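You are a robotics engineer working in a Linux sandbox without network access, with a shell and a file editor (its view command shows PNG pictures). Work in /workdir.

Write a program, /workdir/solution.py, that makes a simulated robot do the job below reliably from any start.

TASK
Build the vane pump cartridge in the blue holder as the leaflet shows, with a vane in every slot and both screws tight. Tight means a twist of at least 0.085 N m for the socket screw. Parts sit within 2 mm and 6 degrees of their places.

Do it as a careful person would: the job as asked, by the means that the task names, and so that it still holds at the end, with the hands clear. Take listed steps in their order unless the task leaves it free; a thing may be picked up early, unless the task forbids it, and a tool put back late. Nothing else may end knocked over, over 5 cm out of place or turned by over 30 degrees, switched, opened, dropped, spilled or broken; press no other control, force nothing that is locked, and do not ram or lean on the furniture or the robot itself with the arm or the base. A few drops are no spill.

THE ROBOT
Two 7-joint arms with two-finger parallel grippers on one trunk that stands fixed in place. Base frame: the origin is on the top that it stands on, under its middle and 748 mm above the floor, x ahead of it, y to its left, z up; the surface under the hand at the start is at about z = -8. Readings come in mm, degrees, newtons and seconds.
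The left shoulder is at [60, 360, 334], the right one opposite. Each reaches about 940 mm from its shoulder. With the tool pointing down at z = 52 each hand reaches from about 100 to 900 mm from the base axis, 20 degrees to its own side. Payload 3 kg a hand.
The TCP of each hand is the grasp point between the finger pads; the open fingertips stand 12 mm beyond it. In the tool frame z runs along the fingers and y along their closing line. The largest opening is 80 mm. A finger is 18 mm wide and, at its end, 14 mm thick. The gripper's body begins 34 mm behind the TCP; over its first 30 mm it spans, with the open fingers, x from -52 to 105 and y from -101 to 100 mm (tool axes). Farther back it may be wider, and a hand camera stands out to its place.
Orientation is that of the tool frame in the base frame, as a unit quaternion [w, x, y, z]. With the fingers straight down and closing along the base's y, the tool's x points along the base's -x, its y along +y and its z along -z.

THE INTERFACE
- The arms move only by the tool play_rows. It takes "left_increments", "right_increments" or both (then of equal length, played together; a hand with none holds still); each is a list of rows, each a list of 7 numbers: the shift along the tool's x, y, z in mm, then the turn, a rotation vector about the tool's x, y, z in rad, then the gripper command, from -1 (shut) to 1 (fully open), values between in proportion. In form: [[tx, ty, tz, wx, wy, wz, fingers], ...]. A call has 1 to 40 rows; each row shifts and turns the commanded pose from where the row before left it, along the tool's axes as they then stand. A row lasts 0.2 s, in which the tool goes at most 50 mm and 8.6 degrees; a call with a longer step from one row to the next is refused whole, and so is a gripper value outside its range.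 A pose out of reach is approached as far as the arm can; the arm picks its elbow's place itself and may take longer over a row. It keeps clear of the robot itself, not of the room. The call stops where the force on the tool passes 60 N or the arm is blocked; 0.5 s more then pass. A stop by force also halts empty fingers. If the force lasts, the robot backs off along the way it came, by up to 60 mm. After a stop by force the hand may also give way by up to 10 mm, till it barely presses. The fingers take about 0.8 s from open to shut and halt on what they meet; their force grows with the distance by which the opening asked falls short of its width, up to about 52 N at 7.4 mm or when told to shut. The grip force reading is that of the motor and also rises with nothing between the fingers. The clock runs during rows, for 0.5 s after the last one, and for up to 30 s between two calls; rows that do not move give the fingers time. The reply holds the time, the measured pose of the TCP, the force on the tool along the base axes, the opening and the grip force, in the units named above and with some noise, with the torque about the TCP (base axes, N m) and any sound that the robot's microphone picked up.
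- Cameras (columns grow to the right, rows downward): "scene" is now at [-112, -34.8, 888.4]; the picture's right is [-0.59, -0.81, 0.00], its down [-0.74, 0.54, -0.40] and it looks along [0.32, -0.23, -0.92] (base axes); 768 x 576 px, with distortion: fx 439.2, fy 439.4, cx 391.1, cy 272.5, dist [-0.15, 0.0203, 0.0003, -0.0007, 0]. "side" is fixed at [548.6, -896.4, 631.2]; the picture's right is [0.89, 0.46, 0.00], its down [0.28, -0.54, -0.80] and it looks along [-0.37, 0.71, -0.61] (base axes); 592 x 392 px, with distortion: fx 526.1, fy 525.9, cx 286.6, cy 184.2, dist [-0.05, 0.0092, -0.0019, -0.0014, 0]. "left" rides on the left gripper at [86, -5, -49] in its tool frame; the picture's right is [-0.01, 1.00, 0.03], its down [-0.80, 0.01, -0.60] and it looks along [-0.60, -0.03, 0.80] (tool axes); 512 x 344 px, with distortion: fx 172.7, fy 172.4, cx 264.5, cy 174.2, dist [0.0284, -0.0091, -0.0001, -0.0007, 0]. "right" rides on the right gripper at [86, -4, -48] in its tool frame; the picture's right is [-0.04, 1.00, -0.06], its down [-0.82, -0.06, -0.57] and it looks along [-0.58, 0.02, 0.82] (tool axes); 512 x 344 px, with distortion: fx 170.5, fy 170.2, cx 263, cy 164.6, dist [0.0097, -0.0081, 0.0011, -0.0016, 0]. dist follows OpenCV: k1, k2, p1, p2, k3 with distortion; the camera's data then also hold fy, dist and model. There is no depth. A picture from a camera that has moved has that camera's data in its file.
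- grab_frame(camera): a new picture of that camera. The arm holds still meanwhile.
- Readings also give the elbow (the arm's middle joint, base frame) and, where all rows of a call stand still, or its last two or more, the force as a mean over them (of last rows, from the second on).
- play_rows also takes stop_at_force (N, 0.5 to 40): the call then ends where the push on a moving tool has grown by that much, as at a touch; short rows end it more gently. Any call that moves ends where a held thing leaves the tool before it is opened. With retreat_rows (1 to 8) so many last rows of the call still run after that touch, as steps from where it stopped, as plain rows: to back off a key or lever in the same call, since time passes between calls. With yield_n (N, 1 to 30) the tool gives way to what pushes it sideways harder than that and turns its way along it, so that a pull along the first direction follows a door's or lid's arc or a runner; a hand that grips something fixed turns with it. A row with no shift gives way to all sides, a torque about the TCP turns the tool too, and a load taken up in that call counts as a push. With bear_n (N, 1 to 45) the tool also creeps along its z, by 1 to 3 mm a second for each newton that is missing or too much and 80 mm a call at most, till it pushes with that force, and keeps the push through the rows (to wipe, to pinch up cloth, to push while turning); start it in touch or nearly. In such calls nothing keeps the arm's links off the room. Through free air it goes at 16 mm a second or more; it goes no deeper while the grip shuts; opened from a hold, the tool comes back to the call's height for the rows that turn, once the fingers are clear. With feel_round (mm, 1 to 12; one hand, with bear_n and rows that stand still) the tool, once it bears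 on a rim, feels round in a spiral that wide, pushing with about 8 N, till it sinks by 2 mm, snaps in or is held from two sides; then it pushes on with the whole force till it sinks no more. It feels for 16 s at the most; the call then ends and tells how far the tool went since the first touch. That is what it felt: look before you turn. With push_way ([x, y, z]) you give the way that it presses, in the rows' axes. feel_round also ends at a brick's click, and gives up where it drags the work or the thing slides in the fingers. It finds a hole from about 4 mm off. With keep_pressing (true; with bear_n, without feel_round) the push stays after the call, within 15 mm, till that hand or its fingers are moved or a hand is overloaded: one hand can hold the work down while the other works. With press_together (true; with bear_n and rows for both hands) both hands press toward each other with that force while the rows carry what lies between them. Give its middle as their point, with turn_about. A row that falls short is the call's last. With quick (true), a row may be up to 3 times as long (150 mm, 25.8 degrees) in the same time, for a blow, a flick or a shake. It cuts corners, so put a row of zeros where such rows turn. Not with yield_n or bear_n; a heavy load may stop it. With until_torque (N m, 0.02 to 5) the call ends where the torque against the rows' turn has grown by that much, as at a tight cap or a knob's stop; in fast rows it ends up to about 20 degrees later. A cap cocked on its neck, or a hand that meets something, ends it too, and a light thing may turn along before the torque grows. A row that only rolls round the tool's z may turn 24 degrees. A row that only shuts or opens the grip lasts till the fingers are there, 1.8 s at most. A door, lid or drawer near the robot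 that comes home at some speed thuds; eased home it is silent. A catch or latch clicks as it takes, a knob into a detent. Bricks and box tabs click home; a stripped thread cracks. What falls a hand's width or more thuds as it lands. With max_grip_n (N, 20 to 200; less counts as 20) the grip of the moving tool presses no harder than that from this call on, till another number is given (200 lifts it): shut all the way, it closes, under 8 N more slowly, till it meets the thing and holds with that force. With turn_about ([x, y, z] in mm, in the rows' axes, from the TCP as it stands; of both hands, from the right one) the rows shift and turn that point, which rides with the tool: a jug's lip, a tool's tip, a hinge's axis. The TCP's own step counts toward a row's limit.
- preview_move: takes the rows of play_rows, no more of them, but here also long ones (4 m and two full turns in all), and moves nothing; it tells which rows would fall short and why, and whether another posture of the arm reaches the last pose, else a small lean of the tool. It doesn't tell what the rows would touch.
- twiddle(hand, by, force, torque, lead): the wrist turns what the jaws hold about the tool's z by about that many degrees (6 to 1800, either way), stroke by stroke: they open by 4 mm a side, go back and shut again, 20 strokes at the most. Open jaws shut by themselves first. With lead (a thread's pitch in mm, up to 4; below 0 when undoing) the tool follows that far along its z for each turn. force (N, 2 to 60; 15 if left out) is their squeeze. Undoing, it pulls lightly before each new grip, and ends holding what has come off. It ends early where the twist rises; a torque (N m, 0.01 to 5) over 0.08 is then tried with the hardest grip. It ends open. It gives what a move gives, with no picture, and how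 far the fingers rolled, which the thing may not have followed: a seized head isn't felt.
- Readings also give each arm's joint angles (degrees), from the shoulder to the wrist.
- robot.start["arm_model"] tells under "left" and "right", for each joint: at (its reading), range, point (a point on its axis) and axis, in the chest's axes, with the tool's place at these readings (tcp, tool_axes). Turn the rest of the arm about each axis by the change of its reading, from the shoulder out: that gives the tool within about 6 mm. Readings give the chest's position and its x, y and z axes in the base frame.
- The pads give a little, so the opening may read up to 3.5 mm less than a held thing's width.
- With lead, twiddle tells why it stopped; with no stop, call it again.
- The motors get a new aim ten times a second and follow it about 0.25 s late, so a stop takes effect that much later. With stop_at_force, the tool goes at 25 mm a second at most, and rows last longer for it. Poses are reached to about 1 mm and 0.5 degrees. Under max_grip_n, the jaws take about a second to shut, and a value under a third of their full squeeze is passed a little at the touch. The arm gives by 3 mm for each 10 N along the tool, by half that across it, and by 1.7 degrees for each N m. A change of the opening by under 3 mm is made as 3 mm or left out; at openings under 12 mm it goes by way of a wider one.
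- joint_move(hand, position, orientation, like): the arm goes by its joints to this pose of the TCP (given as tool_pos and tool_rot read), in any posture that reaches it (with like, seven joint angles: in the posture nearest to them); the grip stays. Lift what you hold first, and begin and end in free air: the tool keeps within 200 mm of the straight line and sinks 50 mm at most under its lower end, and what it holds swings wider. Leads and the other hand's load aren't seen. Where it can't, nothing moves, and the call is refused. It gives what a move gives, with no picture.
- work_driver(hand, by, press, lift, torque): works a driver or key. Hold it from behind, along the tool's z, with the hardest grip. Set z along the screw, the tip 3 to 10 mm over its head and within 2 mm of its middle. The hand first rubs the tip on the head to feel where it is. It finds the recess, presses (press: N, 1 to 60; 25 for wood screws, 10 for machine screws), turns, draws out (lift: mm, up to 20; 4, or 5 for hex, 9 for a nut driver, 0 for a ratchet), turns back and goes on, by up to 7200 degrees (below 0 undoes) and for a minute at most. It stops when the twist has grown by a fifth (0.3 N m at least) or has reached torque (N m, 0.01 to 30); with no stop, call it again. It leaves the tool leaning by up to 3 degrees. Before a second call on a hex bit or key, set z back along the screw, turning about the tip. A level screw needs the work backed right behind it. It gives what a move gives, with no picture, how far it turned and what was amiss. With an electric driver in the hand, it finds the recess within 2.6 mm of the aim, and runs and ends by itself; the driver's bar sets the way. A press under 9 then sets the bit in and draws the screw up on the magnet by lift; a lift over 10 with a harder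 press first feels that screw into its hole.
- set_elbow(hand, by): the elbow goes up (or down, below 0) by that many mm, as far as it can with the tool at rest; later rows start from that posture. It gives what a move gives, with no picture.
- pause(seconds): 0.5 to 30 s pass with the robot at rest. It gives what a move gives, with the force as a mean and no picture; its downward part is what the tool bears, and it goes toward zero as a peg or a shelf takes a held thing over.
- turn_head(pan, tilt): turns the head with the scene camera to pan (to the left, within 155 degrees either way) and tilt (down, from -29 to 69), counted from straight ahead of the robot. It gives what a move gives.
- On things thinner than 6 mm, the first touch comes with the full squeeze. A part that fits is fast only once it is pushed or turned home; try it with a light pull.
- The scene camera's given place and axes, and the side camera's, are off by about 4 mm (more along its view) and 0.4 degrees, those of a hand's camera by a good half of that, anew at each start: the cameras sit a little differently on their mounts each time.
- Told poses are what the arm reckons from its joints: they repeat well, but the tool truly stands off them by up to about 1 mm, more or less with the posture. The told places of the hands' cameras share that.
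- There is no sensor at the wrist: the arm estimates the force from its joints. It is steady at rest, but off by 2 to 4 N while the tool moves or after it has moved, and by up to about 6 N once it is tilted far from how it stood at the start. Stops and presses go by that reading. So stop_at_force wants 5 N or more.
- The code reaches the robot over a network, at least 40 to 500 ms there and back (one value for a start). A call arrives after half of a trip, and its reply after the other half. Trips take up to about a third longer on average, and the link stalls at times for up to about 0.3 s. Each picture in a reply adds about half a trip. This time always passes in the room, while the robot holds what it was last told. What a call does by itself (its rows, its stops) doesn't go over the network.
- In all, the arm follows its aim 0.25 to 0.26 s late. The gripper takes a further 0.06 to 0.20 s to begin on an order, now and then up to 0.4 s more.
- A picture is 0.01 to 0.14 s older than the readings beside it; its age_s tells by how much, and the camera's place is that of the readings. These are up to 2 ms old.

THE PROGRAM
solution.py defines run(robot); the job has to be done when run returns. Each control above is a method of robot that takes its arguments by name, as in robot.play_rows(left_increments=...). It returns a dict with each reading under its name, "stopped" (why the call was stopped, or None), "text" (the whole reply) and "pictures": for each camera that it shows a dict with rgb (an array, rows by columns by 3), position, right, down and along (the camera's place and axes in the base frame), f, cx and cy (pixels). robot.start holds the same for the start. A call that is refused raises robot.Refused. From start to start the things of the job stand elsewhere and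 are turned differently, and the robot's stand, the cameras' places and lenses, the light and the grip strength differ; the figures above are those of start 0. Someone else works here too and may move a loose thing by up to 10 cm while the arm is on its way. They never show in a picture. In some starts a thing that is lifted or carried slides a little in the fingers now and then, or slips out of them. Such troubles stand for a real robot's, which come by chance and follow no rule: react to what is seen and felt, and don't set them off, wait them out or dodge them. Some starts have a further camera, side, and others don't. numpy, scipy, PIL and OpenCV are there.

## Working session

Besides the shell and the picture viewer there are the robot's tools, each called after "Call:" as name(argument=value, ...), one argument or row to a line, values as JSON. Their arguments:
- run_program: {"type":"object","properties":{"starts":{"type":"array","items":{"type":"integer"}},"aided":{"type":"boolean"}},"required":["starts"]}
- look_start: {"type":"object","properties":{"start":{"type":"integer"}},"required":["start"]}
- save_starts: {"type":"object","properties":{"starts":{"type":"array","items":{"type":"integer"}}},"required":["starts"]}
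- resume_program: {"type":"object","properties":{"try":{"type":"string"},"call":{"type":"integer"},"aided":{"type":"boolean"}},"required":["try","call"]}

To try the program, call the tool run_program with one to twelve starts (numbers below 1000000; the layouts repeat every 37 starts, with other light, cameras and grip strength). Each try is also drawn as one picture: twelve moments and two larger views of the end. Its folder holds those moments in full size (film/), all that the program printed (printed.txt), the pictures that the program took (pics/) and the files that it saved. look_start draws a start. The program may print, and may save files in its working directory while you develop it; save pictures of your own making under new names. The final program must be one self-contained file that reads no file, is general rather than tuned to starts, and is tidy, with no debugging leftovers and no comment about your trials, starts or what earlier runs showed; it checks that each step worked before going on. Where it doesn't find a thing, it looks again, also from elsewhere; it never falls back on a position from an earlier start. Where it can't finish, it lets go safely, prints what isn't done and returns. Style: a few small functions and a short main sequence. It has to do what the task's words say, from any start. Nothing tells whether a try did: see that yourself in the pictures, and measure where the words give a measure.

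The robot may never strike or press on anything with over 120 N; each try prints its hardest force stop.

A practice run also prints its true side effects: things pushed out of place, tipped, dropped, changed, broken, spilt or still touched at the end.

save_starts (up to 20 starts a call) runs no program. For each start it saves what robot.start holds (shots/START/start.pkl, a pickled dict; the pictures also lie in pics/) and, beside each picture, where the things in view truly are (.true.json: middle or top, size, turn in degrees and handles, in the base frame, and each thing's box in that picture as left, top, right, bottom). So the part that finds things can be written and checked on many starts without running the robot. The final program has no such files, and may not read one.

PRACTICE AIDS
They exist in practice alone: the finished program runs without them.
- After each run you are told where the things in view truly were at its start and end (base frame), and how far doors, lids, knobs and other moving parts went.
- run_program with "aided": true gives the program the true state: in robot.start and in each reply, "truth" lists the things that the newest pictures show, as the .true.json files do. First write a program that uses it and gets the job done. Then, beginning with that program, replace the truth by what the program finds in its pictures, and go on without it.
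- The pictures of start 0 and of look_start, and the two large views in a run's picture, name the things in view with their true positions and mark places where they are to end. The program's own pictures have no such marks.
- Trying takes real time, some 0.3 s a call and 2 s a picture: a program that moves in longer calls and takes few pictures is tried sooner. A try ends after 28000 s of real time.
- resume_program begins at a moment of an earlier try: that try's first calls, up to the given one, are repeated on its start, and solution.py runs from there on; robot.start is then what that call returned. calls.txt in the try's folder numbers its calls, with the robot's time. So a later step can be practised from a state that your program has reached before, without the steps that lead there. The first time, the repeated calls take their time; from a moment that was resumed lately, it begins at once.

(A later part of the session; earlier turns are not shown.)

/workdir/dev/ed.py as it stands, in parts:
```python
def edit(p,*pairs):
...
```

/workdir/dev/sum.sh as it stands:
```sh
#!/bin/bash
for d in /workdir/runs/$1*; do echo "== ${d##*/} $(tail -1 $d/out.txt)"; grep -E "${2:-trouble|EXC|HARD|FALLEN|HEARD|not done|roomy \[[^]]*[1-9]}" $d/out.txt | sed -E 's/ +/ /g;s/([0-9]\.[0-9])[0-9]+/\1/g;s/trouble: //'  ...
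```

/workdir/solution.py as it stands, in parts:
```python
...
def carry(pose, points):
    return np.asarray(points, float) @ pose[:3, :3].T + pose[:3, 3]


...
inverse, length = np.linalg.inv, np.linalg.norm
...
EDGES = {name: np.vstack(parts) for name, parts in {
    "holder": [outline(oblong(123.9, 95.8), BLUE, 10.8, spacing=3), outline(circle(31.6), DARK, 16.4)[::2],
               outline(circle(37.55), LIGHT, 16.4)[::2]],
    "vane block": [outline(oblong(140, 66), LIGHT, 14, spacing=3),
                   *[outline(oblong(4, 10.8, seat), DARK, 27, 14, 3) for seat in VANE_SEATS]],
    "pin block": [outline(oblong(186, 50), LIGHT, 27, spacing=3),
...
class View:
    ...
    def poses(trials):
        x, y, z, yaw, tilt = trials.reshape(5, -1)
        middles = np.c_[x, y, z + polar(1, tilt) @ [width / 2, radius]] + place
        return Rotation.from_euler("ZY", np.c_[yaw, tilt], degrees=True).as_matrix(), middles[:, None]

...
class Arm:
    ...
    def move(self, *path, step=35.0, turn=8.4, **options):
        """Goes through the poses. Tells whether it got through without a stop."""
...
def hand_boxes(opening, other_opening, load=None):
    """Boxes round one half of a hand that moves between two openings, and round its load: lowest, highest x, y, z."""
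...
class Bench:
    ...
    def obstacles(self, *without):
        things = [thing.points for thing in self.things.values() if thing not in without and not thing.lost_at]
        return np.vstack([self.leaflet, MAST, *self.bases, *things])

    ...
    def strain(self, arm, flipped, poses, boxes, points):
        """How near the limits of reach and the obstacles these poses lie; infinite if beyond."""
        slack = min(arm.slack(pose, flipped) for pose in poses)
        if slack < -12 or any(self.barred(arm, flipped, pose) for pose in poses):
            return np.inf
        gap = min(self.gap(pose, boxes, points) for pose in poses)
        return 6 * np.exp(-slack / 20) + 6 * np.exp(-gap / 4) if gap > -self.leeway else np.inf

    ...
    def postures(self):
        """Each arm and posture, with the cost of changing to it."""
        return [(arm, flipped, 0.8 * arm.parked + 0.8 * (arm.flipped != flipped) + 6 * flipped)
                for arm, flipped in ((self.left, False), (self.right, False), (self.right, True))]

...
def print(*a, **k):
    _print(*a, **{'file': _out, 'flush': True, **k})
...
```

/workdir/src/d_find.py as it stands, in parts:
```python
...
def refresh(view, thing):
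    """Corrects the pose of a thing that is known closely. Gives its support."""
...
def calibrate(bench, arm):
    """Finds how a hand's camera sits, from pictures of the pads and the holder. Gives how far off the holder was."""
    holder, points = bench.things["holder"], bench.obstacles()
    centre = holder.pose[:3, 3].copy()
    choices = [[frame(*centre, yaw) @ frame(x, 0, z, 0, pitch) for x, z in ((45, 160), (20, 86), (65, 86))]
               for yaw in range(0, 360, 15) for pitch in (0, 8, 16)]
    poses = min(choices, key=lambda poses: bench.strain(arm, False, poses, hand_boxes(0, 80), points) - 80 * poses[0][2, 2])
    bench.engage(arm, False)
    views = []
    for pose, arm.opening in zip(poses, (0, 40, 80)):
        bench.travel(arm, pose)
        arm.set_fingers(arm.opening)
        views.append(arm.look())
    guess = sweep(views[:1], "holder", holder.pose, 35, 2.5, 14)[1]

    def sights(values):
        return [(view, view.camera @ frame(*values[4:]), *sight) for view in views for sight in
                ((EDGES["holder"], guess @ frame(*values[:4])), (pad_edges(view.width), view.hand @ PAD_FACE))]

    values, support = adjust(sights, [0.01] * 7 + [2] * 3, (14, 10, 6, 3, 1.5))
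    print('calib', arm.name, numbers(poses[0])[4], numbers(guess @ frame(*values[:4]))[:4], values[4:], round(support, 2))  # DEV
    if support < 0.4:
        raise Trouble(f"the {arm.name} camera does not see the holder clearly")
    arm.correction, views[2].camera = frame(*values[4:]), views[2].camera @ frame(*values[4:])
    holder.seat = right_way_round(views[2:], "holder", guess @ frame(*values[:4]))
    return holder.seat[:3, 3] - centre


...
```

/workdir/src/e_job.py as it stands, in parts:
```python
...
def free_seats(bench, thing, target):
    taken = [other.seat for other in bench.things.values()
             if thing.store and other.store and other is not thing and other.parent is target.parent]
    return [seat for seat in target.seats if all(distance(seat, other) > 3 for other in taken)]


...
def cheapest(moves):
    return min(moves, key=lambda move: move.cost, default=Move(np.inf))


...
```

Call:
run_program(
  starts=[168,202,207,213,218,223,229,230,237,243,247,256],
  aided=false,
)

```text
start 168: the program ran to its end; ended at 1999 s after 1098 calls; force stops 0; side effects: none; picture: runs/060_start168/film.png
truly, at the start (base frame, mm): notched port plate middle [184.0, 242.0, -2.0], turned -132.0 degrees; slotted rotor middle [135.0, -129.0, 2.0], turned -20.0 degrees; cam ring middle [381.0, 87.0, 3.0], turned 22.0 degrees; hubbed pressure plate middle [301.0, 90.0, 4.0], turned -11.0 degrees; vane middle [162.0, -238.0, 7.0], turned -146.0 degrees; vane middle [203.0, -298.0, 7.0], turned -146.0 degrees; vane middle [223.0, -328.0, 7.0], turned -146.0 degrees; vane middle [192.0, -218.0, 7.0], turned 30.0 degrees; vane middle [212.0, -248.0, 7.0], turned -146.0 degrees; vane middle [232.0, -278.0, 7.0], turned -146.0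 degrees; vane middle [252.0, -307.0, 7.0], turned -148.0 degrees; dowel pin middle [363.0, -167.0, 19.0], turned 116.0 degrees; dowel pin middle [362.0, -200.0, 19.0], turned -63.0 degrees; socket screw middle [362.0, -234.0, 21.0], turned -117.0 degrees; socket screw middle [361.0, -268.0, 21.0], turned -13.0 degrees; t-handle hex key middle [360.0, -314.0, 38.0], turned -1.0 degrees
truly, at the end (base frame, mm): notched port plate middle [266.0, -76.0, 10.0], turned -96.0 degrees; slotted rotor middle [266.0, -76.0, 28.0], turned -6.0 degrees; cam ring middle [266.0, -76.0, 29.0], turned 84.0 degrees; hubbed pressure plate middle [266.0, -76.0, 53.0], turned -96.0 degrees; vane middle [282.0, -72.0, 28.0], turned -163.0 degrees; vane middle [262.0, -62.0, 28.0], turned -73.0 degrees; vane middle [273.0, -63.0, 28.0], turned -118.0 degrees; vane middle [252.0, -69.0, 28.0], turned -28.0 degrees; vane middle [252.0, -80.0, 28.0], turned -163.0 degrees; vane middle [260.0, -88.0, 28.0], turned -118.0 degrees; vane middle [279.0, -83.0, 28.0], turned 152.0 degrees; dowel pin middle [251.0, -56.0, 26.0], turned 157.0 degrees; dowel pin middle [282.0, -96.0, 26.0], turned 21.0 degrees; socket screw middle [264.0, -101.0, 33.0], turned -161.0 degrees; socket screw middle [269.0, -52.0, 33.0], turned -81.0 degrees

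start 202: the program ran to its end; ended at 1945 s after 1251 calls; force stops 0; side effects: none; picture: runs/060_start202/film.png
truly, at the start (base frame, mm): notched port plate middle [165.0, 55.0, 4.0], turned 61.0 degrees; slotted rotor middle [6.0, 150.0, 8.0], turned -105.0 degrees; cam ring middle [126.0, 182.0, 9.0], turned -170.0 degrees; hubbed pressure plate middle [286.0, 29.0, 10.0], turned 70.0 degrees; vane middle [84.0, -212.0, 13.0], turned -110.0 degrees; vane middle [118.0, -224.0, 13.0], turned -110.0 degrees; vane middle [152.0, -236.0, 13.0], turned -110.0 degrees; vane middle [186.0, -248.0, 13.0], turned -110.0 degrees; vane middle [96.0, -178.0, 13.0], turned 73.0 degrees; vane middle [130.0, -190.0, 13.0], turned -110.0 degrees; vane middle [164.0, -202.0, 13.0], turned -110.0 degrees; vane middle [198.0, -214.0, 13.0], turned -110.0 degrees; dowel pin middle [362.0, -56.0, 25.0], turned 174.0 degrees; dowel pin middle [373.0, -88.0, 25.0], turned -67.0 degrees; socket screw middle [384.0, -120.0, 27.0], turned -58.0 degrees; socket screw middle [395.0, -152.0, 27.0], turned -133.0 degrees
truly, at the end (base frame, mm): notched port plate middle [211.0, -54.0, 16.0], turned -51.0 degrees; slotted rotor middle [212.0, -54.0, 34.0], turned 39.0 degrees; cam ring middle [211.0, -54.0, 35.0], turned 129.0 degrees; hubbed pressure plate middle [211.0, -54.0, 60.0], turned 128.0 degrees; vane middle [219.0, -41.0, 34.0], turned -120.0 degrees; vane middle [216.0, -67.0, 34.0], turned -75.0 degrees; vane middle [205.0, -66.0, 34.0], turned -119.0 degrees; vane middle [208.0, -40.0, 34.0], turned -73.0 degrees; vane middle [200.0, -47.0, 34.0], turned -29.0 degrees; vane middle [199.0, -58.0, 34.0], turned -163.0 degrees; vane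 middle [225.0, -50.0, 34.0], turned -164.0 degrees; vane middle [224.0, -61.0, 34.0], turned 151.0 degrees; dowel pin middle [236.0, -57.0, 32.0], turned 105.0 degrees; dowel pin middle [187.0, -50.0, 32.0], turned 179.0 degrees; socket screw middle [227.0, -73.0, 39.0], turned -87.0 degrees; socket screw middle [196.0, -35.0, 39.0], turned -145.0 degrees

start 207: the program ran to its end; ended at 2241 s after 1338 calls; force stops 2, the hardest at 60 N; side effects: none; picture: runs/060_start207/film.png
truly, at the start (base frame, mm): notched port plate middle [158.0, -28.0, 5.0], turned -69.0 degrees; slotted rotor middle [163.0, 131.0, 10.0], turned 118.0 degrees; cam ring middle [346.0, -163.0, 10.0], turned 75.0 degrees; hubbed pressure plate middle [298.0, -29.0, 11.0], turned -164.0 degrees; vane middle [224.0, -400.0, 15.0], turned -171.0 degrees; vane middle [230.0, -435.0, 15.0], turned -171.0 degrees; vane middle [236.0, -471.0, 15.0], turned -171.0 degrees; vane middle [241.0, -506.0, 15.0], turned -171.0 degrees; vane middle [260.0, -394.0, 15.0], turned -171.0 degrees; vane middle [265.0, -430.0, 15.0], turned 10.0 degrees; vane middle [271.0, -465.0, 15.0], turned -171.0 degrees; vane middle [277.0, -501.0, 15.0], turned -171.0 degrees; dowel pin middle [422.0, -328.0, 26.0], turned 134.0 degrees; dowel pin middle [408.0, -359.0, 26.0], turned 65.0 degrees; socket screw middle [394.0, -390.0, 28.0], turned -146.0 degrees; socket screw middle [380.0, -421.0, 28.0], turned -73.0 degrees
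truly, at the end (base frame, mm): notched port plate middle [228.0, -190.0, 17.0], turned -87.0 degrees; slotted rotor middle [228.0, -190.0, 36.0], turned 93.0 degrees; cam ring middle [228.0, -190.0, 36.0], turned 93.0 degrees; hubbed pressure plate middle [228.0, -189.0, 61.0], turned -87.0 degrees; vane middle [223.0, -202.0, 36.0], turned -110.0 degrees; vane middle [214.0, -185.0, 36.0], turned 160.0 degrees; vane middle [232.0, -177.0, 36.0], turned 70.0 degrees; vane middle [240.0, -184.0, 36.0], turned -155.0 degrees; vane middle [215.0, -196.0, 36.0], turned -155.0 degrees; vane middle [242.0, -195.0, 36.0], turned -22.0 degrees; vane middle [234.0, -202.0, 36.0], turned -65.0 degrees; vane middle [222.0, -177.0, 36.0], turned -65.0 degrees; socket screw middle [227.0, -165.0, 40.0], turned -178.0 degrees; socket screw middle [229.0, -214.0, 40.0], turned 90.0 degrees

start 213: the program ran to its end; ended at 2184 s after 1334 calls; force stops 0; side effects: none; picture: runs/060_start213/film.png
truly, at the start (base frame, mm): notched port plate middle [404.0, -259.0, 6.0], turned -110.0 degrees; slotted rotor middle [133.0, 87.0, 11.0], turned 18.0 degrees; cam ring middle [164.0, -39.0, 11.0], turned 76.0 degrees; hubbed pressure plate middle [377.0, -92.0, 12.0], turned 78.0 degrees; vane middle [132.0, -160.0, 16.0], turned -165.0 degrees; vane middle [142.0, -195.0, 16.0], turned -165.0 degrees; vane middle [151.0, -230.0, 16.0], turned -165.0 degrees; vane middle [161.0, -265.0, 16.0], turned -165.0 degrees; vane middle [167.0, -151.0, 16.0], turned -165.0 degrees; vane middle [176.0, -186.0, 16.0], turned 16.0 degrees; vane middle [186.0, -220.0, 16.0], turned -165.0 degrees; vane middle [195.0, -255.0, 16.0], turned -165.0 degrees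; dowel pin middle [272.0, -309.0, 27.0], turned -103.0 degrees; socket screw middle [309.0, -367.0, 29.0], turned 163.0 degrees; socket screw middle [327.0, -396.0, 29.0], turned 157.0 degrees; leaflet middle [558.0, -215.0, 132.0], turned -98.0 degrees
truly, at the end (base frame, mm): notched port plate middle [261.0, -159.0, 18.0], turned -99.0 degrees; slotted rotor middle [261.0, -159.0, 37.0], turned 82.0 degrees; cam ring middle [261.0, -159.0, 37.0], turned 82.0 degrees; hubbed pressure plate middle [261.0, -159.0, 62.0], turned 81.0 degrees; vane middle [248.0, -151.0, 37.0], turned 146.0 degrees; vane middle [254.0, -172.0, 37.0], turned -122.0 degrees; vane middle [265.0, -173.0, 37.0], turned -78.0 degrees; vane middle [275.0, -156.0, 37.0], turned -167.0 degrees; vane middle [274.0, -166.0, 37.0], turned 148.0 degrees; vane middle [269.0, -147.0, 37.0], turned 58.0 degrees; vane middle [245.0, -163.0, 37.0], turned -168.0 degrees; vane middle [258.0, -146.0, 37.0], turned -77.0 degrees; socket screw middle [258.0, -183.0, 41.0], turned -121.0 degrees; socket screw middle [265.0, -135.0, 41.0], turned 77.0 degrees

start 218: the program ran to its end; ended at 1834 s after 1158 calls; force stops 0; side effects: none; picture: runs/060_start218/film.png
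truly, at the start (base frame, mm): notched port plate middle [163.0, 99.0, 5.0], turned -6.0 degrees; slotted rotor middle [100.0, -14.0, 10.0], turned 18.0 degrees; cam ring middle [-57.0, -96.0, 10.0], turned 131.0 degrees; hubbed pressure plate middle [287.0, -24.0, 11.0], turned 102.0 degrees; vane middle [235.0, -324.0, 15.0], turned -126.0 degrees; vane middle [264.0, -346.0, 15.0], turned -128.0 degrees; vane middle [293.0, -367.0, 15.0], turned -126.0 degrees; vane middle [322.0, -388.0, 15.0], turned -126.0 degrees; vane middle [256.0, -295.0, 15.0], turned 58.0 degrees; vane middle [285.0, -316.0, 15.0], turned -126.0 degrees; vane middle [314.0, -337.0, 15.0], turned -126.0 degrees; vane middle [344.0, -359.0, 15.0], turned -126.0 degrees; dowel pin middle [348.0, -123.0, 26.0], turned -116.0 degrees; dowel pin middle [374.0, -145.0, 26.0], turned -37.0 degrees; socket screw middle [400.0, -167.0, 29.0], turned -47.0 degrees; socket screw middle [426.0, -188.0, 29.0], turned -117.0 degrees
truly, at the end (base frame, mm): notched port plate middle [235.0, -175.0, 17.0], turned -46.0 degrees; slotted rotor middle [235.0, -175.0, 36.0], turned 45.0 degrees; cam ring middle [235.0, -174.0, 36.0], turned 133.0 degrees; hubbed pressure plate middle [235.0, -174.0, 61.0], turned 133.0 degrees; vane middle [222.0, -180.0, 36.0], turned -159.0 degrees; vane middle [222.0, -169.0, 36.0], turned 157.0 degrees; vane middle [249.0, -169.0, 36.0], turned -158.0 degrees; vane middle [241.0, -187.0, 36.0], turned -68.0 degrees; vane middle [248.0, -180.0, 36.0], turned -23.0 degrees; vane middle [230.0, -188.0, 36.0], turned -113.0 degrees; vane middle [230.0, -161.0, 36.0], turned -68.0 degrees; vane middle [241.0, -162.0, 36.0], turned -114.0 degrees; dowel pin middle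 [260.0, -176.0, 33.0], turned 106.0 degrees; socket screw middle [218.0, -157.0, 41.0], turned 84.0 degrees; socket screw middle [252.0, -192.0, 41.0], turned -40.0 degrees

start 223: the program ran to its end; ended at 1698 s after 1137 calls; force stops 0; side effects: none; picture: runs/060_start223/film.png
truly, at the start (base frame, mm): notched port plate middle [202.0, -96.0, 5.0], turned 118.0 degrees; slotted rotor middle [187.0, -245.0, 9.0], turned 111.0 degrees; cam ring middle [385.0, -9.0, 10.0], turned -96.0 degrees; hubbed pressure plate middle [236.0, 72.0, 11.0], turned 113.0 degrees; vane middle [219.0, -338.0, 14.0], turned 25.0 degrees; vane middle [236.0, -370.0, 14.0], turned -153.0 degrees; vane middle [252.0, -402.0, 14.0], turned -153.0 degrees; vane middle [269.0, -434.0, 14.0], turned -153.0 degrees; vane middle [251.0, -322.0, 14.0], turned -153.0 degrees; vane middle [268.0, -354.0, 14.0], turned 24.0 degrees; vane middle [284.0, -385.0, 14.0], turned -153.0 degrees; vane middle [301.0, -417.0, 14.0], turned -153.0 degrees; dowel pin middle [453.0, -244.0, 26.0], turned 49.0 degrees; dowel pin middle [445.0, -277.0, 26.0], turned 167.0 degrees; socket screw middle [437.0, -310.0, 28.0], turned 176.0 degrees; socket screw middle [429.0, -343.0, 28.0], turned 24.0 degrees
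truly, at the end (base frame, mm): notched port plate middle [328.0, -158.0, 17.0], turned -85.0 degrees; slotted rotor middle [328.0, -158.0, 35.0], turned -176.0 degrees; cam ring middle [328.0, -158.0, 36.0], turned -86.0 degrees; hubbed pressure plate middle [328.0, -158.0, 61.0], turned 94.0 degrees; vane middle [315.0, -154.0, 35.0], turned -17.0 degrees; vane middle [335.0, -171.0, 35.0], turned -64.0 degrees; vane middle [315.0, -165.0, 35.0], turned -154.0 degrees; vane middle [342.0, -152.0, 35.0], turned -154.0 degrees; vane middle [342.0, -163.0, 35.0], turned 161.0 degrees; vane middle [323.0, -146.0, 35.0], turned 116.0 degrees; vane middle [333.0, -145.0, 35.0], turned -108.0 degrees; vane middle [324.0, -172.0, 35.0], turned -109.0 degrees; dowel pin middle [310.0, -141.0, 33.0], turned -101.0 degrees; socket screw middle [330.0, -182.0, 40.0], turned 150.0 degrees; socket screw middle [326.0, -133.0, 40.0], turned -7.0 degrees

start 229: the program ran to its end; ended at 2324 s after 1326 calls; force stops 0; side effects: none; picture: runs/060_start229/film.png
truly, at the start (base frame, mm): notched port plate middle [194.0, -257.0, 2.0], turned 23.0 degrees; slotted rotor middle [65.0, -135.0, 7.0], turned -98.0 degrees; cam ring middle [225.0, 4.0, 7.0], turned -160.0 degrees; hubbed pressure plate middle [167.0, -106.0, 8.0], turned -105.0 degrees; vane middle [305.0, -382.0, 12.0], turned -129.0 degrees; vane middle [334.0, -404.0, 12.0], turned -127.0 degrees; vane middle [363.0, -425.0, 12.0], turned -127.0 degrees; vane middle [392.0, -447.0, 12.0], turned -127.0 degrees; vane middle [326.0, -353.0, 12.0], turned -127.0 degrees; vane middle [355.0, -375.0, 12.0], turned -127.0 degrees; vane middle [384.0, -396.0, 12.0], turned -127.0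 degrees; vane middle [413.0, -418.0, 12.0], turned -127.0 degrees; dowel pin middle [433.0, -129.0, 23.0], turned -14.0 degrees; dowel pin middle [464.0, -141.0, 23.0], turned -176.0 degrees; socket screw middle [496.0, -154.0, 26.0], turned -98.0 degrees; socket screw middle [527.0, -167.0, 26.0], turned -24.0 degrees
truly, at the end (base frame, mm): notched port plate middle [325.0, -181.0, 14.0], turned -39.0 degrees; slotted rotor middle [325.0, -180.0, 33.0], turned -129.0 degrees; cam ring middle [325.0, -181.0, 33.0], turned 141.0 degrees; hubbed pressure plate middle [325.0, -181.0, 58.0], turned -38.0 degrees; vane middle [313.0, -188.0, 33.0], turned -151.0 degrees; vane middle [321.0, -194.0, 33.0], turned -106.0 degrees; vane middle [338.0, -174.0, 33.0], turned -151.0 degrees; vane middle [329.0, -167.0, 33.0], turned -107.0 degrees; vane middle [312.0, -177.0, 33.0], turned 163.0 degrees; vane middle [332.0, -193.0, 33.0], turned -61.0 degrees; vane middle [319.0, -168.0, 33.0], turned -61.0 degrees; vane middle [339.0, -185.0, 33.0], turned 164.0 degrees; dowel pin middle [350.0, -179.0, 30.0], turned -124.0 degrees; dowel pin middle [300.0, -183.0, 30.0], turned 166.0 degrees; socket screw middle [306.0, -165.0, 37.0], turned -171.0 degrees; socket screw middle [344.0, -196.0, 37.0], turned 73.0 degrees

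start 230: the program ran to its end; ended at 2074 s after 1083 calls; force stops 0; side effects: none; picture: runs/060_start230/film.png
truly, at the start (base frame, mm): notched port plate middle [381.0, 264.0, -2.0], turned -24.0 degrees; slotted rotor middle [420.0, 149.0, 2.0], turned -93.0 degrees; cam ring middle [287.0, 347.0, 3.0], turned -178.0 degrees; hubbed pressure plate middle [232.0, 146.0, 4.0], turned -5.0 degrees; dowel pin middle [310.0, -178.0, 19.0], turned 17.0 degrees; dowel pin middle [334.0, -202.0, 19.0], turned -97.0 degrees; socket screw middle [357.0, -227.0, 21.0], turned 114.0 degrees; socket screw middle [381.0, -251.0, 21.0], turned -45.0 degrees; t-handle hex key middle [413.0, -284.0, 38.0], turned 44.0 degrees; leaflet middle [588.0, 5.0, 123.0], turned -92.0 degrees; marking blue bottle middle [705.0, -450.0, 73.0], turned -95.0 degrees; pin block middle [360.0, -229.0, 4.0], turned -46.0 degrees
truly, at the end (base frame, mm): notched port plate middle [271.0, 22.0, 10.0], turned -93.0 degrees; slotted rotor middle [271.0, 22.0, 28.0], turned -2.0 degrees; cam ring middle [271.0, 22.0, 29.0], turned 87.0 degrees; hubbed pressure plate middle [272.0, 22.0, 54.0], turned -93.0 degrees; dowel pin middle [288.0, 3.0, 26.0], turned 45.0 degrees; dowel pin middle [255.0, 41.0, 26.0], turned 17.0 degrees; socket screw middle [272.0, 47.0, 33.0], turned 21.0 degrees; socket screw middle [270.0, -2.0, 33.0], turned -154.0 degrees

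start 237: the program ran to its end; ended at 1920 s after 1179 calls; force stops 0; side effects: none; picture: runs/060_start237/film.png
truly, at the start (base frame, mm): notched port plate middle [239.0, -253.0, 5.0], turned -167.0 degrees; slotted rotor middle [279.0, 29.0, 10.0], turned 43.0 degrees; cam ring middle [414.0, -30.0, 10.0], turned 176.0 degrees; hubbed pressure plate middle [161.0, -58.0, 11.0], turned -174.0 degrees; vane middle [275.0, -410.0, 15.0], turned -80.0 degrees; vane middle [310.0, -404.0, 15.0], turned -78.0 degrees; vane middle [346.0, -398.0, 15.0], turned -80.0 degrees; vane middle [381.0, -392.0, 15.0], turned -80.0 degrees; vane middle [269.0, -375.0, 15.0], turned -80.0 degrees; vane middle [304.0, -369.0, 15.0], turned -80.0 degrees; vane middle [339.0, -363.0, 15.0], turned -80.0 degrees; vane middle [375.0, -357.0, 15.0], turned -80.0 degrees; dowel pin middle [442.0, -99.0, 26.0], turned 109.0 degrees; dowel pin middle [467.0, -122.0, 26.0], turned 113.0 degrees; socket screw middle [492.0, -145.0, 29.0], turned -22.0 degrees; socket screw middle [517.0, -168.0, 29.0], turned -75.0 degrees
truly, at the end (base frame, mm): notched port plate middle [309.0, -155.0, 17.0], turned -44.0 degrees; slotted rotor middle [309.0, -155.0, 36.0], turned -43.0 degrees; cam ring middle [309.0, -155.0, 36.0], turned 136.0 degrees; hubbed pressure plate middle [310.0, -155.0, 61.0], turned 136.0 degrees; vane middle [304.0, -169.0, 36.0], turned -111.0 degrees; vane middle [323.0, -149.0, 36.0], turned -156.0 degrees; vane middle [314.0, -141.0, 36.0], turned -111.0 degrees; vane middle [296.0, -150.0, 36.0], turned -21.0 degrees; vane middle [322.0, -160.0, 36.0], turned 159.0 degrees; vane middle [294.0, -162.0, 36.0], turned -156.0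 degrees; vane middle [315.0, -168.0, 36.0], turned -66.0 degrees; vane middle [304.0, -143.0, 36.0], turned -66.0 degrees; dowel pin middle [284.0, -155.0, 33.0], turned 15.0 degrees; dowel pin middle [335.0, -156.0, 33.0], turned 14.0 degrees; socket screw middle [291.0, -138.0, 41.0], turned -164.0 degrees; socket screw middle [327.0, -172.0, 41.0], turned -121.0 degrees

start 243: the program ran to its end; ended at 1676 s after 1098 calls; force stops 0; side effects: none; picture: runs/060_start243/film.png
truly, at the start (base frame, mm): notched port plate middle [214.0, 133.0, -1.0], turned -138.0 degrees; slotted rotor middle [91.0, -62.0, 3.0], turned -161.0 degrees; cam ring middle [359.0, 272.0, 4.0], turned -73.0 degrees; hubbed pressure plate middle [430.0, 59.0, 5.0], turned -58.0 degrees; dowel pin middle [402.0, -80.0, 20.0], turned 162.0 degrees; dowel pin middle [400.0, -114.0, 20.0], turned 174.0 degrees; socket screw middle [399.0, -148.0, 22.0], turned 149.0 degrees; socket screw middle [397.0, -182.0, 22.0], turned -69.0 degrees; t-handle hex key middle [394.0, -228.0, 39.0], turned -3.0 degrees; leaflet middle [637.0, -18.0, 116.0], turned -80.0 degrees; pin block middle [398.0, -152.0, 5.0], turned -93.0 degrees; vane block middle [240.0, -209.0, -1.0], turned -91.0 degrees
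truly, at the end (base frame, mm): notched port plate middle [281.0, -41.0, 11.0], turned -86.0 degrees; slotted rotor middle [281.0, -41.0, 29.0], turned -176.0 degrees; cam ring middle [281.0, -41.0, 30.0], turned -86.0 degrees; hubbed pressure plate middle [281.0, -41.0, 55.0], turned -86.0 degrees; socket screw middle [283.0, -65.0, 34.0], turned 115.0 degrees; socket screw middle [280.0, -16.0, 34.0], turned -134.0 degrees

start 247: the program ran to its end; ended at 1701 s after 983 calls; force stops 0; side effects: none; picture: runs/060_start247/film.png
truly, at the start (base frame, mm): notched port plate middle [277.0, 185.0, -2.0], turned 147.0 degrees; slotted rotor middle [201.0, 66.0, 3.0], turned -107.0 degrees; cam ring middle [396.0, -73.0, 3.0], turned 147.0 degrees; hubbed pressure plate middle [390.0, 77.0, 4.0], turned -10.0 degrees; vane middle [116.0, -143.0, 8.0], turned 155.0 degrees; vane middle [101.0, -175.0, 8.0], turned 155.0 degrees; vane middle [86.0, -208.0, 8.0], turned 155.0 degrees; vane middle [70.0, -240.0, 8.0], turned 155.0 degrees; vane middle [149.0, -158.0, 8.0], turned 155.0 degrees; vane middle [134.0, -191.0, 8.0], turned 155.0 degrees; vane middle [118.0, -223.0, 8.0], turned 155.0 degrees; vane middle [103.0, -256.0, 8.0], turned -25.0 degrees; dowel pin middle [306.0, -213.0, 19.0], turned 40.0 degrees; dowel pin middle [324.0, -242.0, 19.0], turned 133.0 degrees; socket screw middle [342.0, -271.0, 21.0], turned -107.0 degrees; socket screw middle [359.0, -300.0, 21.0], turned -173.0 degrees
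truly, at the end (base frame, mm): notched port plate middle [273.0, -35.0, 10.0], turned -90.0 degrees; slotted rotor middle [274.0, -36.0, 29.0], turned -89.0 degrees; cam ring middle [273.0, -36.0, 29.0], turned 90.0 degrees; hubbed pressure plate middle [273.0, -36.0, 54.0], turned -90.0 degrees; vane middle [259.0, -30.0, 29.0], turned 158.0 degrees; vane middle [279.0, -49.0, 29.0], turned -66.0 degrees; vane middle [261.0, -41.0, 29.0], turned -156.0 degrees; vane middle [279.0, -23.0, 29.0], turned -112.0 degrees; vane middle [286.0, -41.0, 29.0], turned 158.0 degrees; vane middle [268.0, -23.0, 29.0], turned -67.0 degrees; vane middle [268.0, -49.0, 29.0], turned -111.0 degrees; vane middle [287.0, -30.0, 29.0], turned 23.0 degrees; dowel pin middle [291.0, -54.0, 26.0], turned 83.0 degrees; dowel pin middle [256.0, -17.0, 26.0], turned 147.0 degrees; socket screw middle [274.0, -60.0, 33.0], turned -177.0 degrees; socket screw middle [273.0, -11.0, 33.0], turned 105.0 degrees

start 256: the program ran to its end; ended at 2256 s after 1362 calls; force stops 0; side effects: none; picture: runs/060_start256/film.png
truly, at the start (base frame, mm): notched port plate middle [263.0, -403.0, 4.0], turned 20.0 degrees; slotted rotor middle [138.0, -201.0, 9.0], turned -141.0 degrees; cam ring middle [165.0, -102.0, 9.0], turned 169.0 degrees; hubbed pressure plate middle [241.0, -262.0, 10.0], turned -1.0 degrees; vane middle [367.0, -310.0, 14.0], turned -158.0 degrees; vane middle [380.0, -344.0, 14.0], turned -158.0 degrees; vane middle [394.0, -377.0, 14.0], turned -154.0 degrees; vane middle [407.0, -410.0, 14.0], turned -158.0 degrees; vane middle [400.0, -297.0, 14.0], turned -158.0 degrees; vane middle [414.0, -330.0, 14.0], turned -158.0 degrees;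 vane middle [427.0, -364.0, 14.0], turned 25.0 degrees; vane middle [441.0, -397.0, 14.0], turned -158.0 degrees; dowel pin middle [452.0, -247.0, 25.0], turned 116.0 degrees; dowel pin middle [486.0, -252.0, 25.0], turned 91.0 degrees; socket screw middle [519.0, -256.0, 27.0], turned 35.0 degrees; socket screw middle [553.0, -261.0, 27.0], turned -29.0 degrees
truly, at the end (base frame, mm): notched port plate middle [321.0, -197.0, 16.0], turned -42.0 degrees; slotted rotor middle [322.0, -197.0, 35.0], turned 139.0 degrees; cam ring middle [322.0, -197.0, 35.0], turned 139.0 degrees; hubbed pressure plate middle [322.0, -196.0, 60.0], turned -41.0 degrees; vane middle [309.0, -192.0, 35.0], turned 160.0 degrees; vane middle [317.0, -211.0, 35.0], turned -110.0 degrees; vane middle [335.0, -201.0, 35.0], turned 160.0 degrees; vane middle [327.0, -183.0, 35.0], turned -110.0 degrees; vane middle [307.0, -204.0, 35.0], turned -154.0 degrees; vane middle [328.0, -209.0, 35.0], turned -64.0 degrees; vane middle [316.0, -184.0, 35.0], turned 115.0 degrees; vane middle [335.0, -191.0, 35.0], turned -154.0 degrees; dowel pin middle [297.0, -198.0, 32.0], turned 97.0 degrees; dowel pin middle [347.0, -196.0, 32.0], turned 55.0 degrees; socket screw middle [303.0, -181.0, 39.0], turned 120.0 degrees; socket screw middle [340.0, -213.0, 39.0], turned 98.0 degrees
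```

```bash
cd /workdir; dev/sum.sh 060 "trouble|EXC|HARD|HEARD|not done|back out|drag" 100 9
```

```text
== 060_start168 calls 1098 cpu 44
drag 5.9 ('left', False, array([ -5.2, -0.6, 36.8, -179.9, -10.8, 0. ]), array([ 30.6, -25.7]))
no hand can take the vane
== 060_start202 calls 1251 cpu 74
the vane is harder to reach than it seemed
== 060_start207 calls 1338 cpu 62
2x the key does not go into its place
== 060_start213 calls 1334 cpu 43
the pressure plate is not where it was
2x the key cannot be put down
the right hand finds no way to [ 325. -397. 121.]
the key cannot be put down
== 060_start218 calls 1158 cpu 78
the rotor is not where it was
== 060_start223 calls 1137 cpu 45
== 060_start229 calls 1326 cpu 39
== 060_start230 calls 1083 cpu 27
the pressure plate is not where it was
== 060_start237 calls 1179 cpu 53
the rotor does not go into its place
== 060_start243 calls 1098 cpu 44
the key slipped out of the fingers
== 060_start247 calls 983 cpu 32
== 060_start256 calls 1362 cpu 46
```

```bash
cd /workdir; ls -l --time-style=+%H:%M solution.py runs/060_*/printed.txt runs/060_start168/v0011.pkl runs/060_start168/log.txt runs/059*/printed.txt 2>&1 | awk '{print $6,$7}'
```

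```text
such file
22:00 runs/059_start213/printed.txt
00:04 runs/060_start168/log.txt
22:08 runs/060_start168/printed.txt
22:09 runs/060_start202/printed.txt
22:10 runs/060_start207/printed.txt
22:10 runs/060_start213/printed.txt
22:09 runs/060_start218/printed.txt
22:08 runs/060_start223/printed.txt
22:10 runs/060_start229/printed.txt
22:09 runs/060_start230/printed.txt
22:08 runs/060_start237/printed.txt
22:09 runs/060_start243/printed.txt
22:08 runs/060_start247/printed.txt
22:10 runs/060_start256/printed.txt
22:07 solution.py
```

```bash
cd /workdir; cat > dev/mk.sh <<'E'
#!/bin/bash
cd /workdir
if [ "$1" = final ]; then cat src/[a-z]_*.py | grep -v '# DEV$' > solution.py; else cat src/[a-z]_*.py dev/tail.py $1 > solution.py; fi
python3 -c "import ast;ast.parse(open('solution.py').read())"; wc -l solution.py
E
dev/mk.sh final; awk 'length>120{print FILENAME":"NR": "$0}' solution.py; grep -n -E "print\(|DEV|open\(|pickle|traceback" solution.py; python3 -m pyflakes solution.py 2>&1 | head; sed -n 76,385p src/a_vision.py | grep -n -E '#|"""' | cut -c1-150
```

```text
1829 solution.py
solution.py:958:     poses = min(choices, key=lambda poses: bench.strain(arm, False, poses, hand_boxes(0, 80), points) - 80 * poses[0][2, 2])
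solution.py:1007:     choices = [(arm, flipped, change, [pose for pose in stands if bench.strain(arm, flipped, [pose], boxes, points) < 3])
solution.py:1286:         return cheapest(move._replace(seat=seat, cost=cost(seat)) for seat in free_seats(self.bench, self.thing, target))
solution.py:1594:     return length(carry(seen - thing.pose, EDGES[thing.kind][:, [0, 1, 5]]), axis=1).max() < 6 and refresh(view, thing) > 0.4
1653:            print(f"trouble: {trouble}")
1827:            print(f"stopped, as {trouble}; not done: {', '.join(name for name, *_ in STEPS[done:])}")
python3.13: No module named pyflakes
14:# ---------------------------------------------------------------- how the things look
16:# An outline's inside differs from its outside in a picture layer (0 brightness, 1 red minus blue), with a sign.
21:    """Edge points along a line that has the inside on its left. With a foot, they are the silhouette of a wall.
24:    """
49:          "rotor": (18.5, 24, False)}  # radius, the rim's width, whether it is of brass
90:ON_TABLE = list(EDGES)[:7]  # what stands on the table at the start
92:# The turn after which the edges repeat, and a warm and a less warm spot that tell the two half turns apart.
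97:KEY_TIP = np.vstack([outline(polar(2.5, np.linspace(90, 270, 9)), DARK, 0),  # as its hand's camera sees it
99:PAD_FACE = frame(x=-11, yaw=-90, roll=90)  # the plane of the pads' sides that the hand camera sees
103:    """The outer and lower edges of both pads, in PAD_FACE."""
109:LEAFLET_UP = np.array([0, 0.335, 0.632])  # from the sheet's foot to its top, in sheet widths
112:# ---------------------------------------------------------------- vision
115:    """A picture with its camera. The camera's frame has x to the right, y down and z along the view."""
139:        """From now on, ignores the picture's border and all that these convex bodies of points cover."""
155:    """A picture's slopes on a level grid, for each layer and for edges of either sign, and where it shows the grid."""
165:    """Tries every place within `half` and every turn within `turn` of a guess. Gives the best score and pose."""
197:    """Looks across each edge point, `reach` pixels to each side. Gives points, normals, pixels found, weights."""
217:    """Finds the values for which sights(values), a list of (view, camera, edges, pose), fits the pictures best.
221:    """
223:        values, swell = state[:-6], state[-6:]  # blur lets each kind of outline swell by its own amount
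241:    """Fits the `free` ones of a pose's six numbers to the pictures. Gives the pose and the edges' support."""
251:    """How clearly the fainter half of a thing's edges is seen, each in its two best pictures, from 0 to 1."""
257:    """Searches within bounds for the values with the least cost, trying a whole crowd of them at a time."""
263:    """Finds a round part that leans or stands on its rim, by its silhouette. Gives the score and the pose."""
290:    """Matches the sheet's pattern of drawings. Gives the pose of the middle of its foot, and points all over it."""
```

```bash
cd /workdir/dev; cat > e1.py <<'E'
from ed import edit
edit('src/d_find.py',
('''    poses = min(choices, key=lambda poses: bench.strain(arm, False, poses, hand_boxes(0, 80), points) - 80 * poses[0][2, 2])''',
 '''    poses = min(choices, key=lambda poses: bench.strain(arm, False, poses, boxes, points) - 80 * poses[0][2, 2])'''),
('''    holder, points = bench.things["holder"], bench.obstacles()''','''    holder, points, boxes = bench.things["holder"], bench.obstacles(), hand_boxes(0, 80)'''),
('''    choices = [(arm, flipped, change, [pose for pose in stands if bench.strain(arm, flipped, [pose], boxes, points) < 3])
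               for arm, flipped, change in bench.postures()]''',
 '''    choices = [(arm, flipped, cost, [pose for pose in stands if bench.strain(arm, flipped, [pose], boxes, points) < 3])
               for arm, flipped, cost in bench.postures()]'''))
edit('src/e_job.py',
('''        return cheapest(move._replace(seat=seat, cost=cost(seat)) for seat in free_seats(self.bench, self.thing, target))''',
 '''        seats = free_seats(self.bench, self.thing, target)
        return cheapest(move._replace(seat=seat, cost=cost(seat)) for seat in seats)'''),
('''    return length(carry(seen - thing.pose, EDGES[thing.kind][:, [0, 1, 5]]), axis=1).max() < 6 and refresh(view, thing) > 0.4''',
 '''    miss = length(carry(seen - thing.pose, EDGES[thing.kind][:, [0, 1, 5]]), axis=1).max()
    return miss < 6 and refresh(view, thing) > 0.4'''))
E
python3 e1.py; cd ..; dev/mk.sh final; awk 'length>120' solution.py | wc -l; python3 - <<'E'
import ast,builtins,symtable
src=open('/workdir/solution.py').read(); g={}; exec(src,g)
def walk(t):
    for s in t.get_symbols():
        if s.is_global() and s.is_referenced() and s.get_name() not in g and not hasattr(builtins,s.get_name()): print('undefined',t.get_name(),s.get_name())
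    for c in t.get_children(): walk(c)
walk(symtable.symtable(src,'s','exec'))
import re
for n in re.findall(r'^\s*(?:def|class) (\w+)|^([A-Z_]+) =',src,re.M):
    n=n[0] or n[1]
    if len(re.findall(r'\b'+n+r'\b',src))<2: print('unused',n)
E
cp solution.py out/final_v1.py; cp -r src src_ctx11b
```

```text
1831 solution.py
0
undefined top y
undefined top x
undefined top seat
undefined top a
undefined top name
undefined top parts
undefined top z
undefined top kind
undefined top fall
undefined top hole
unused run
```

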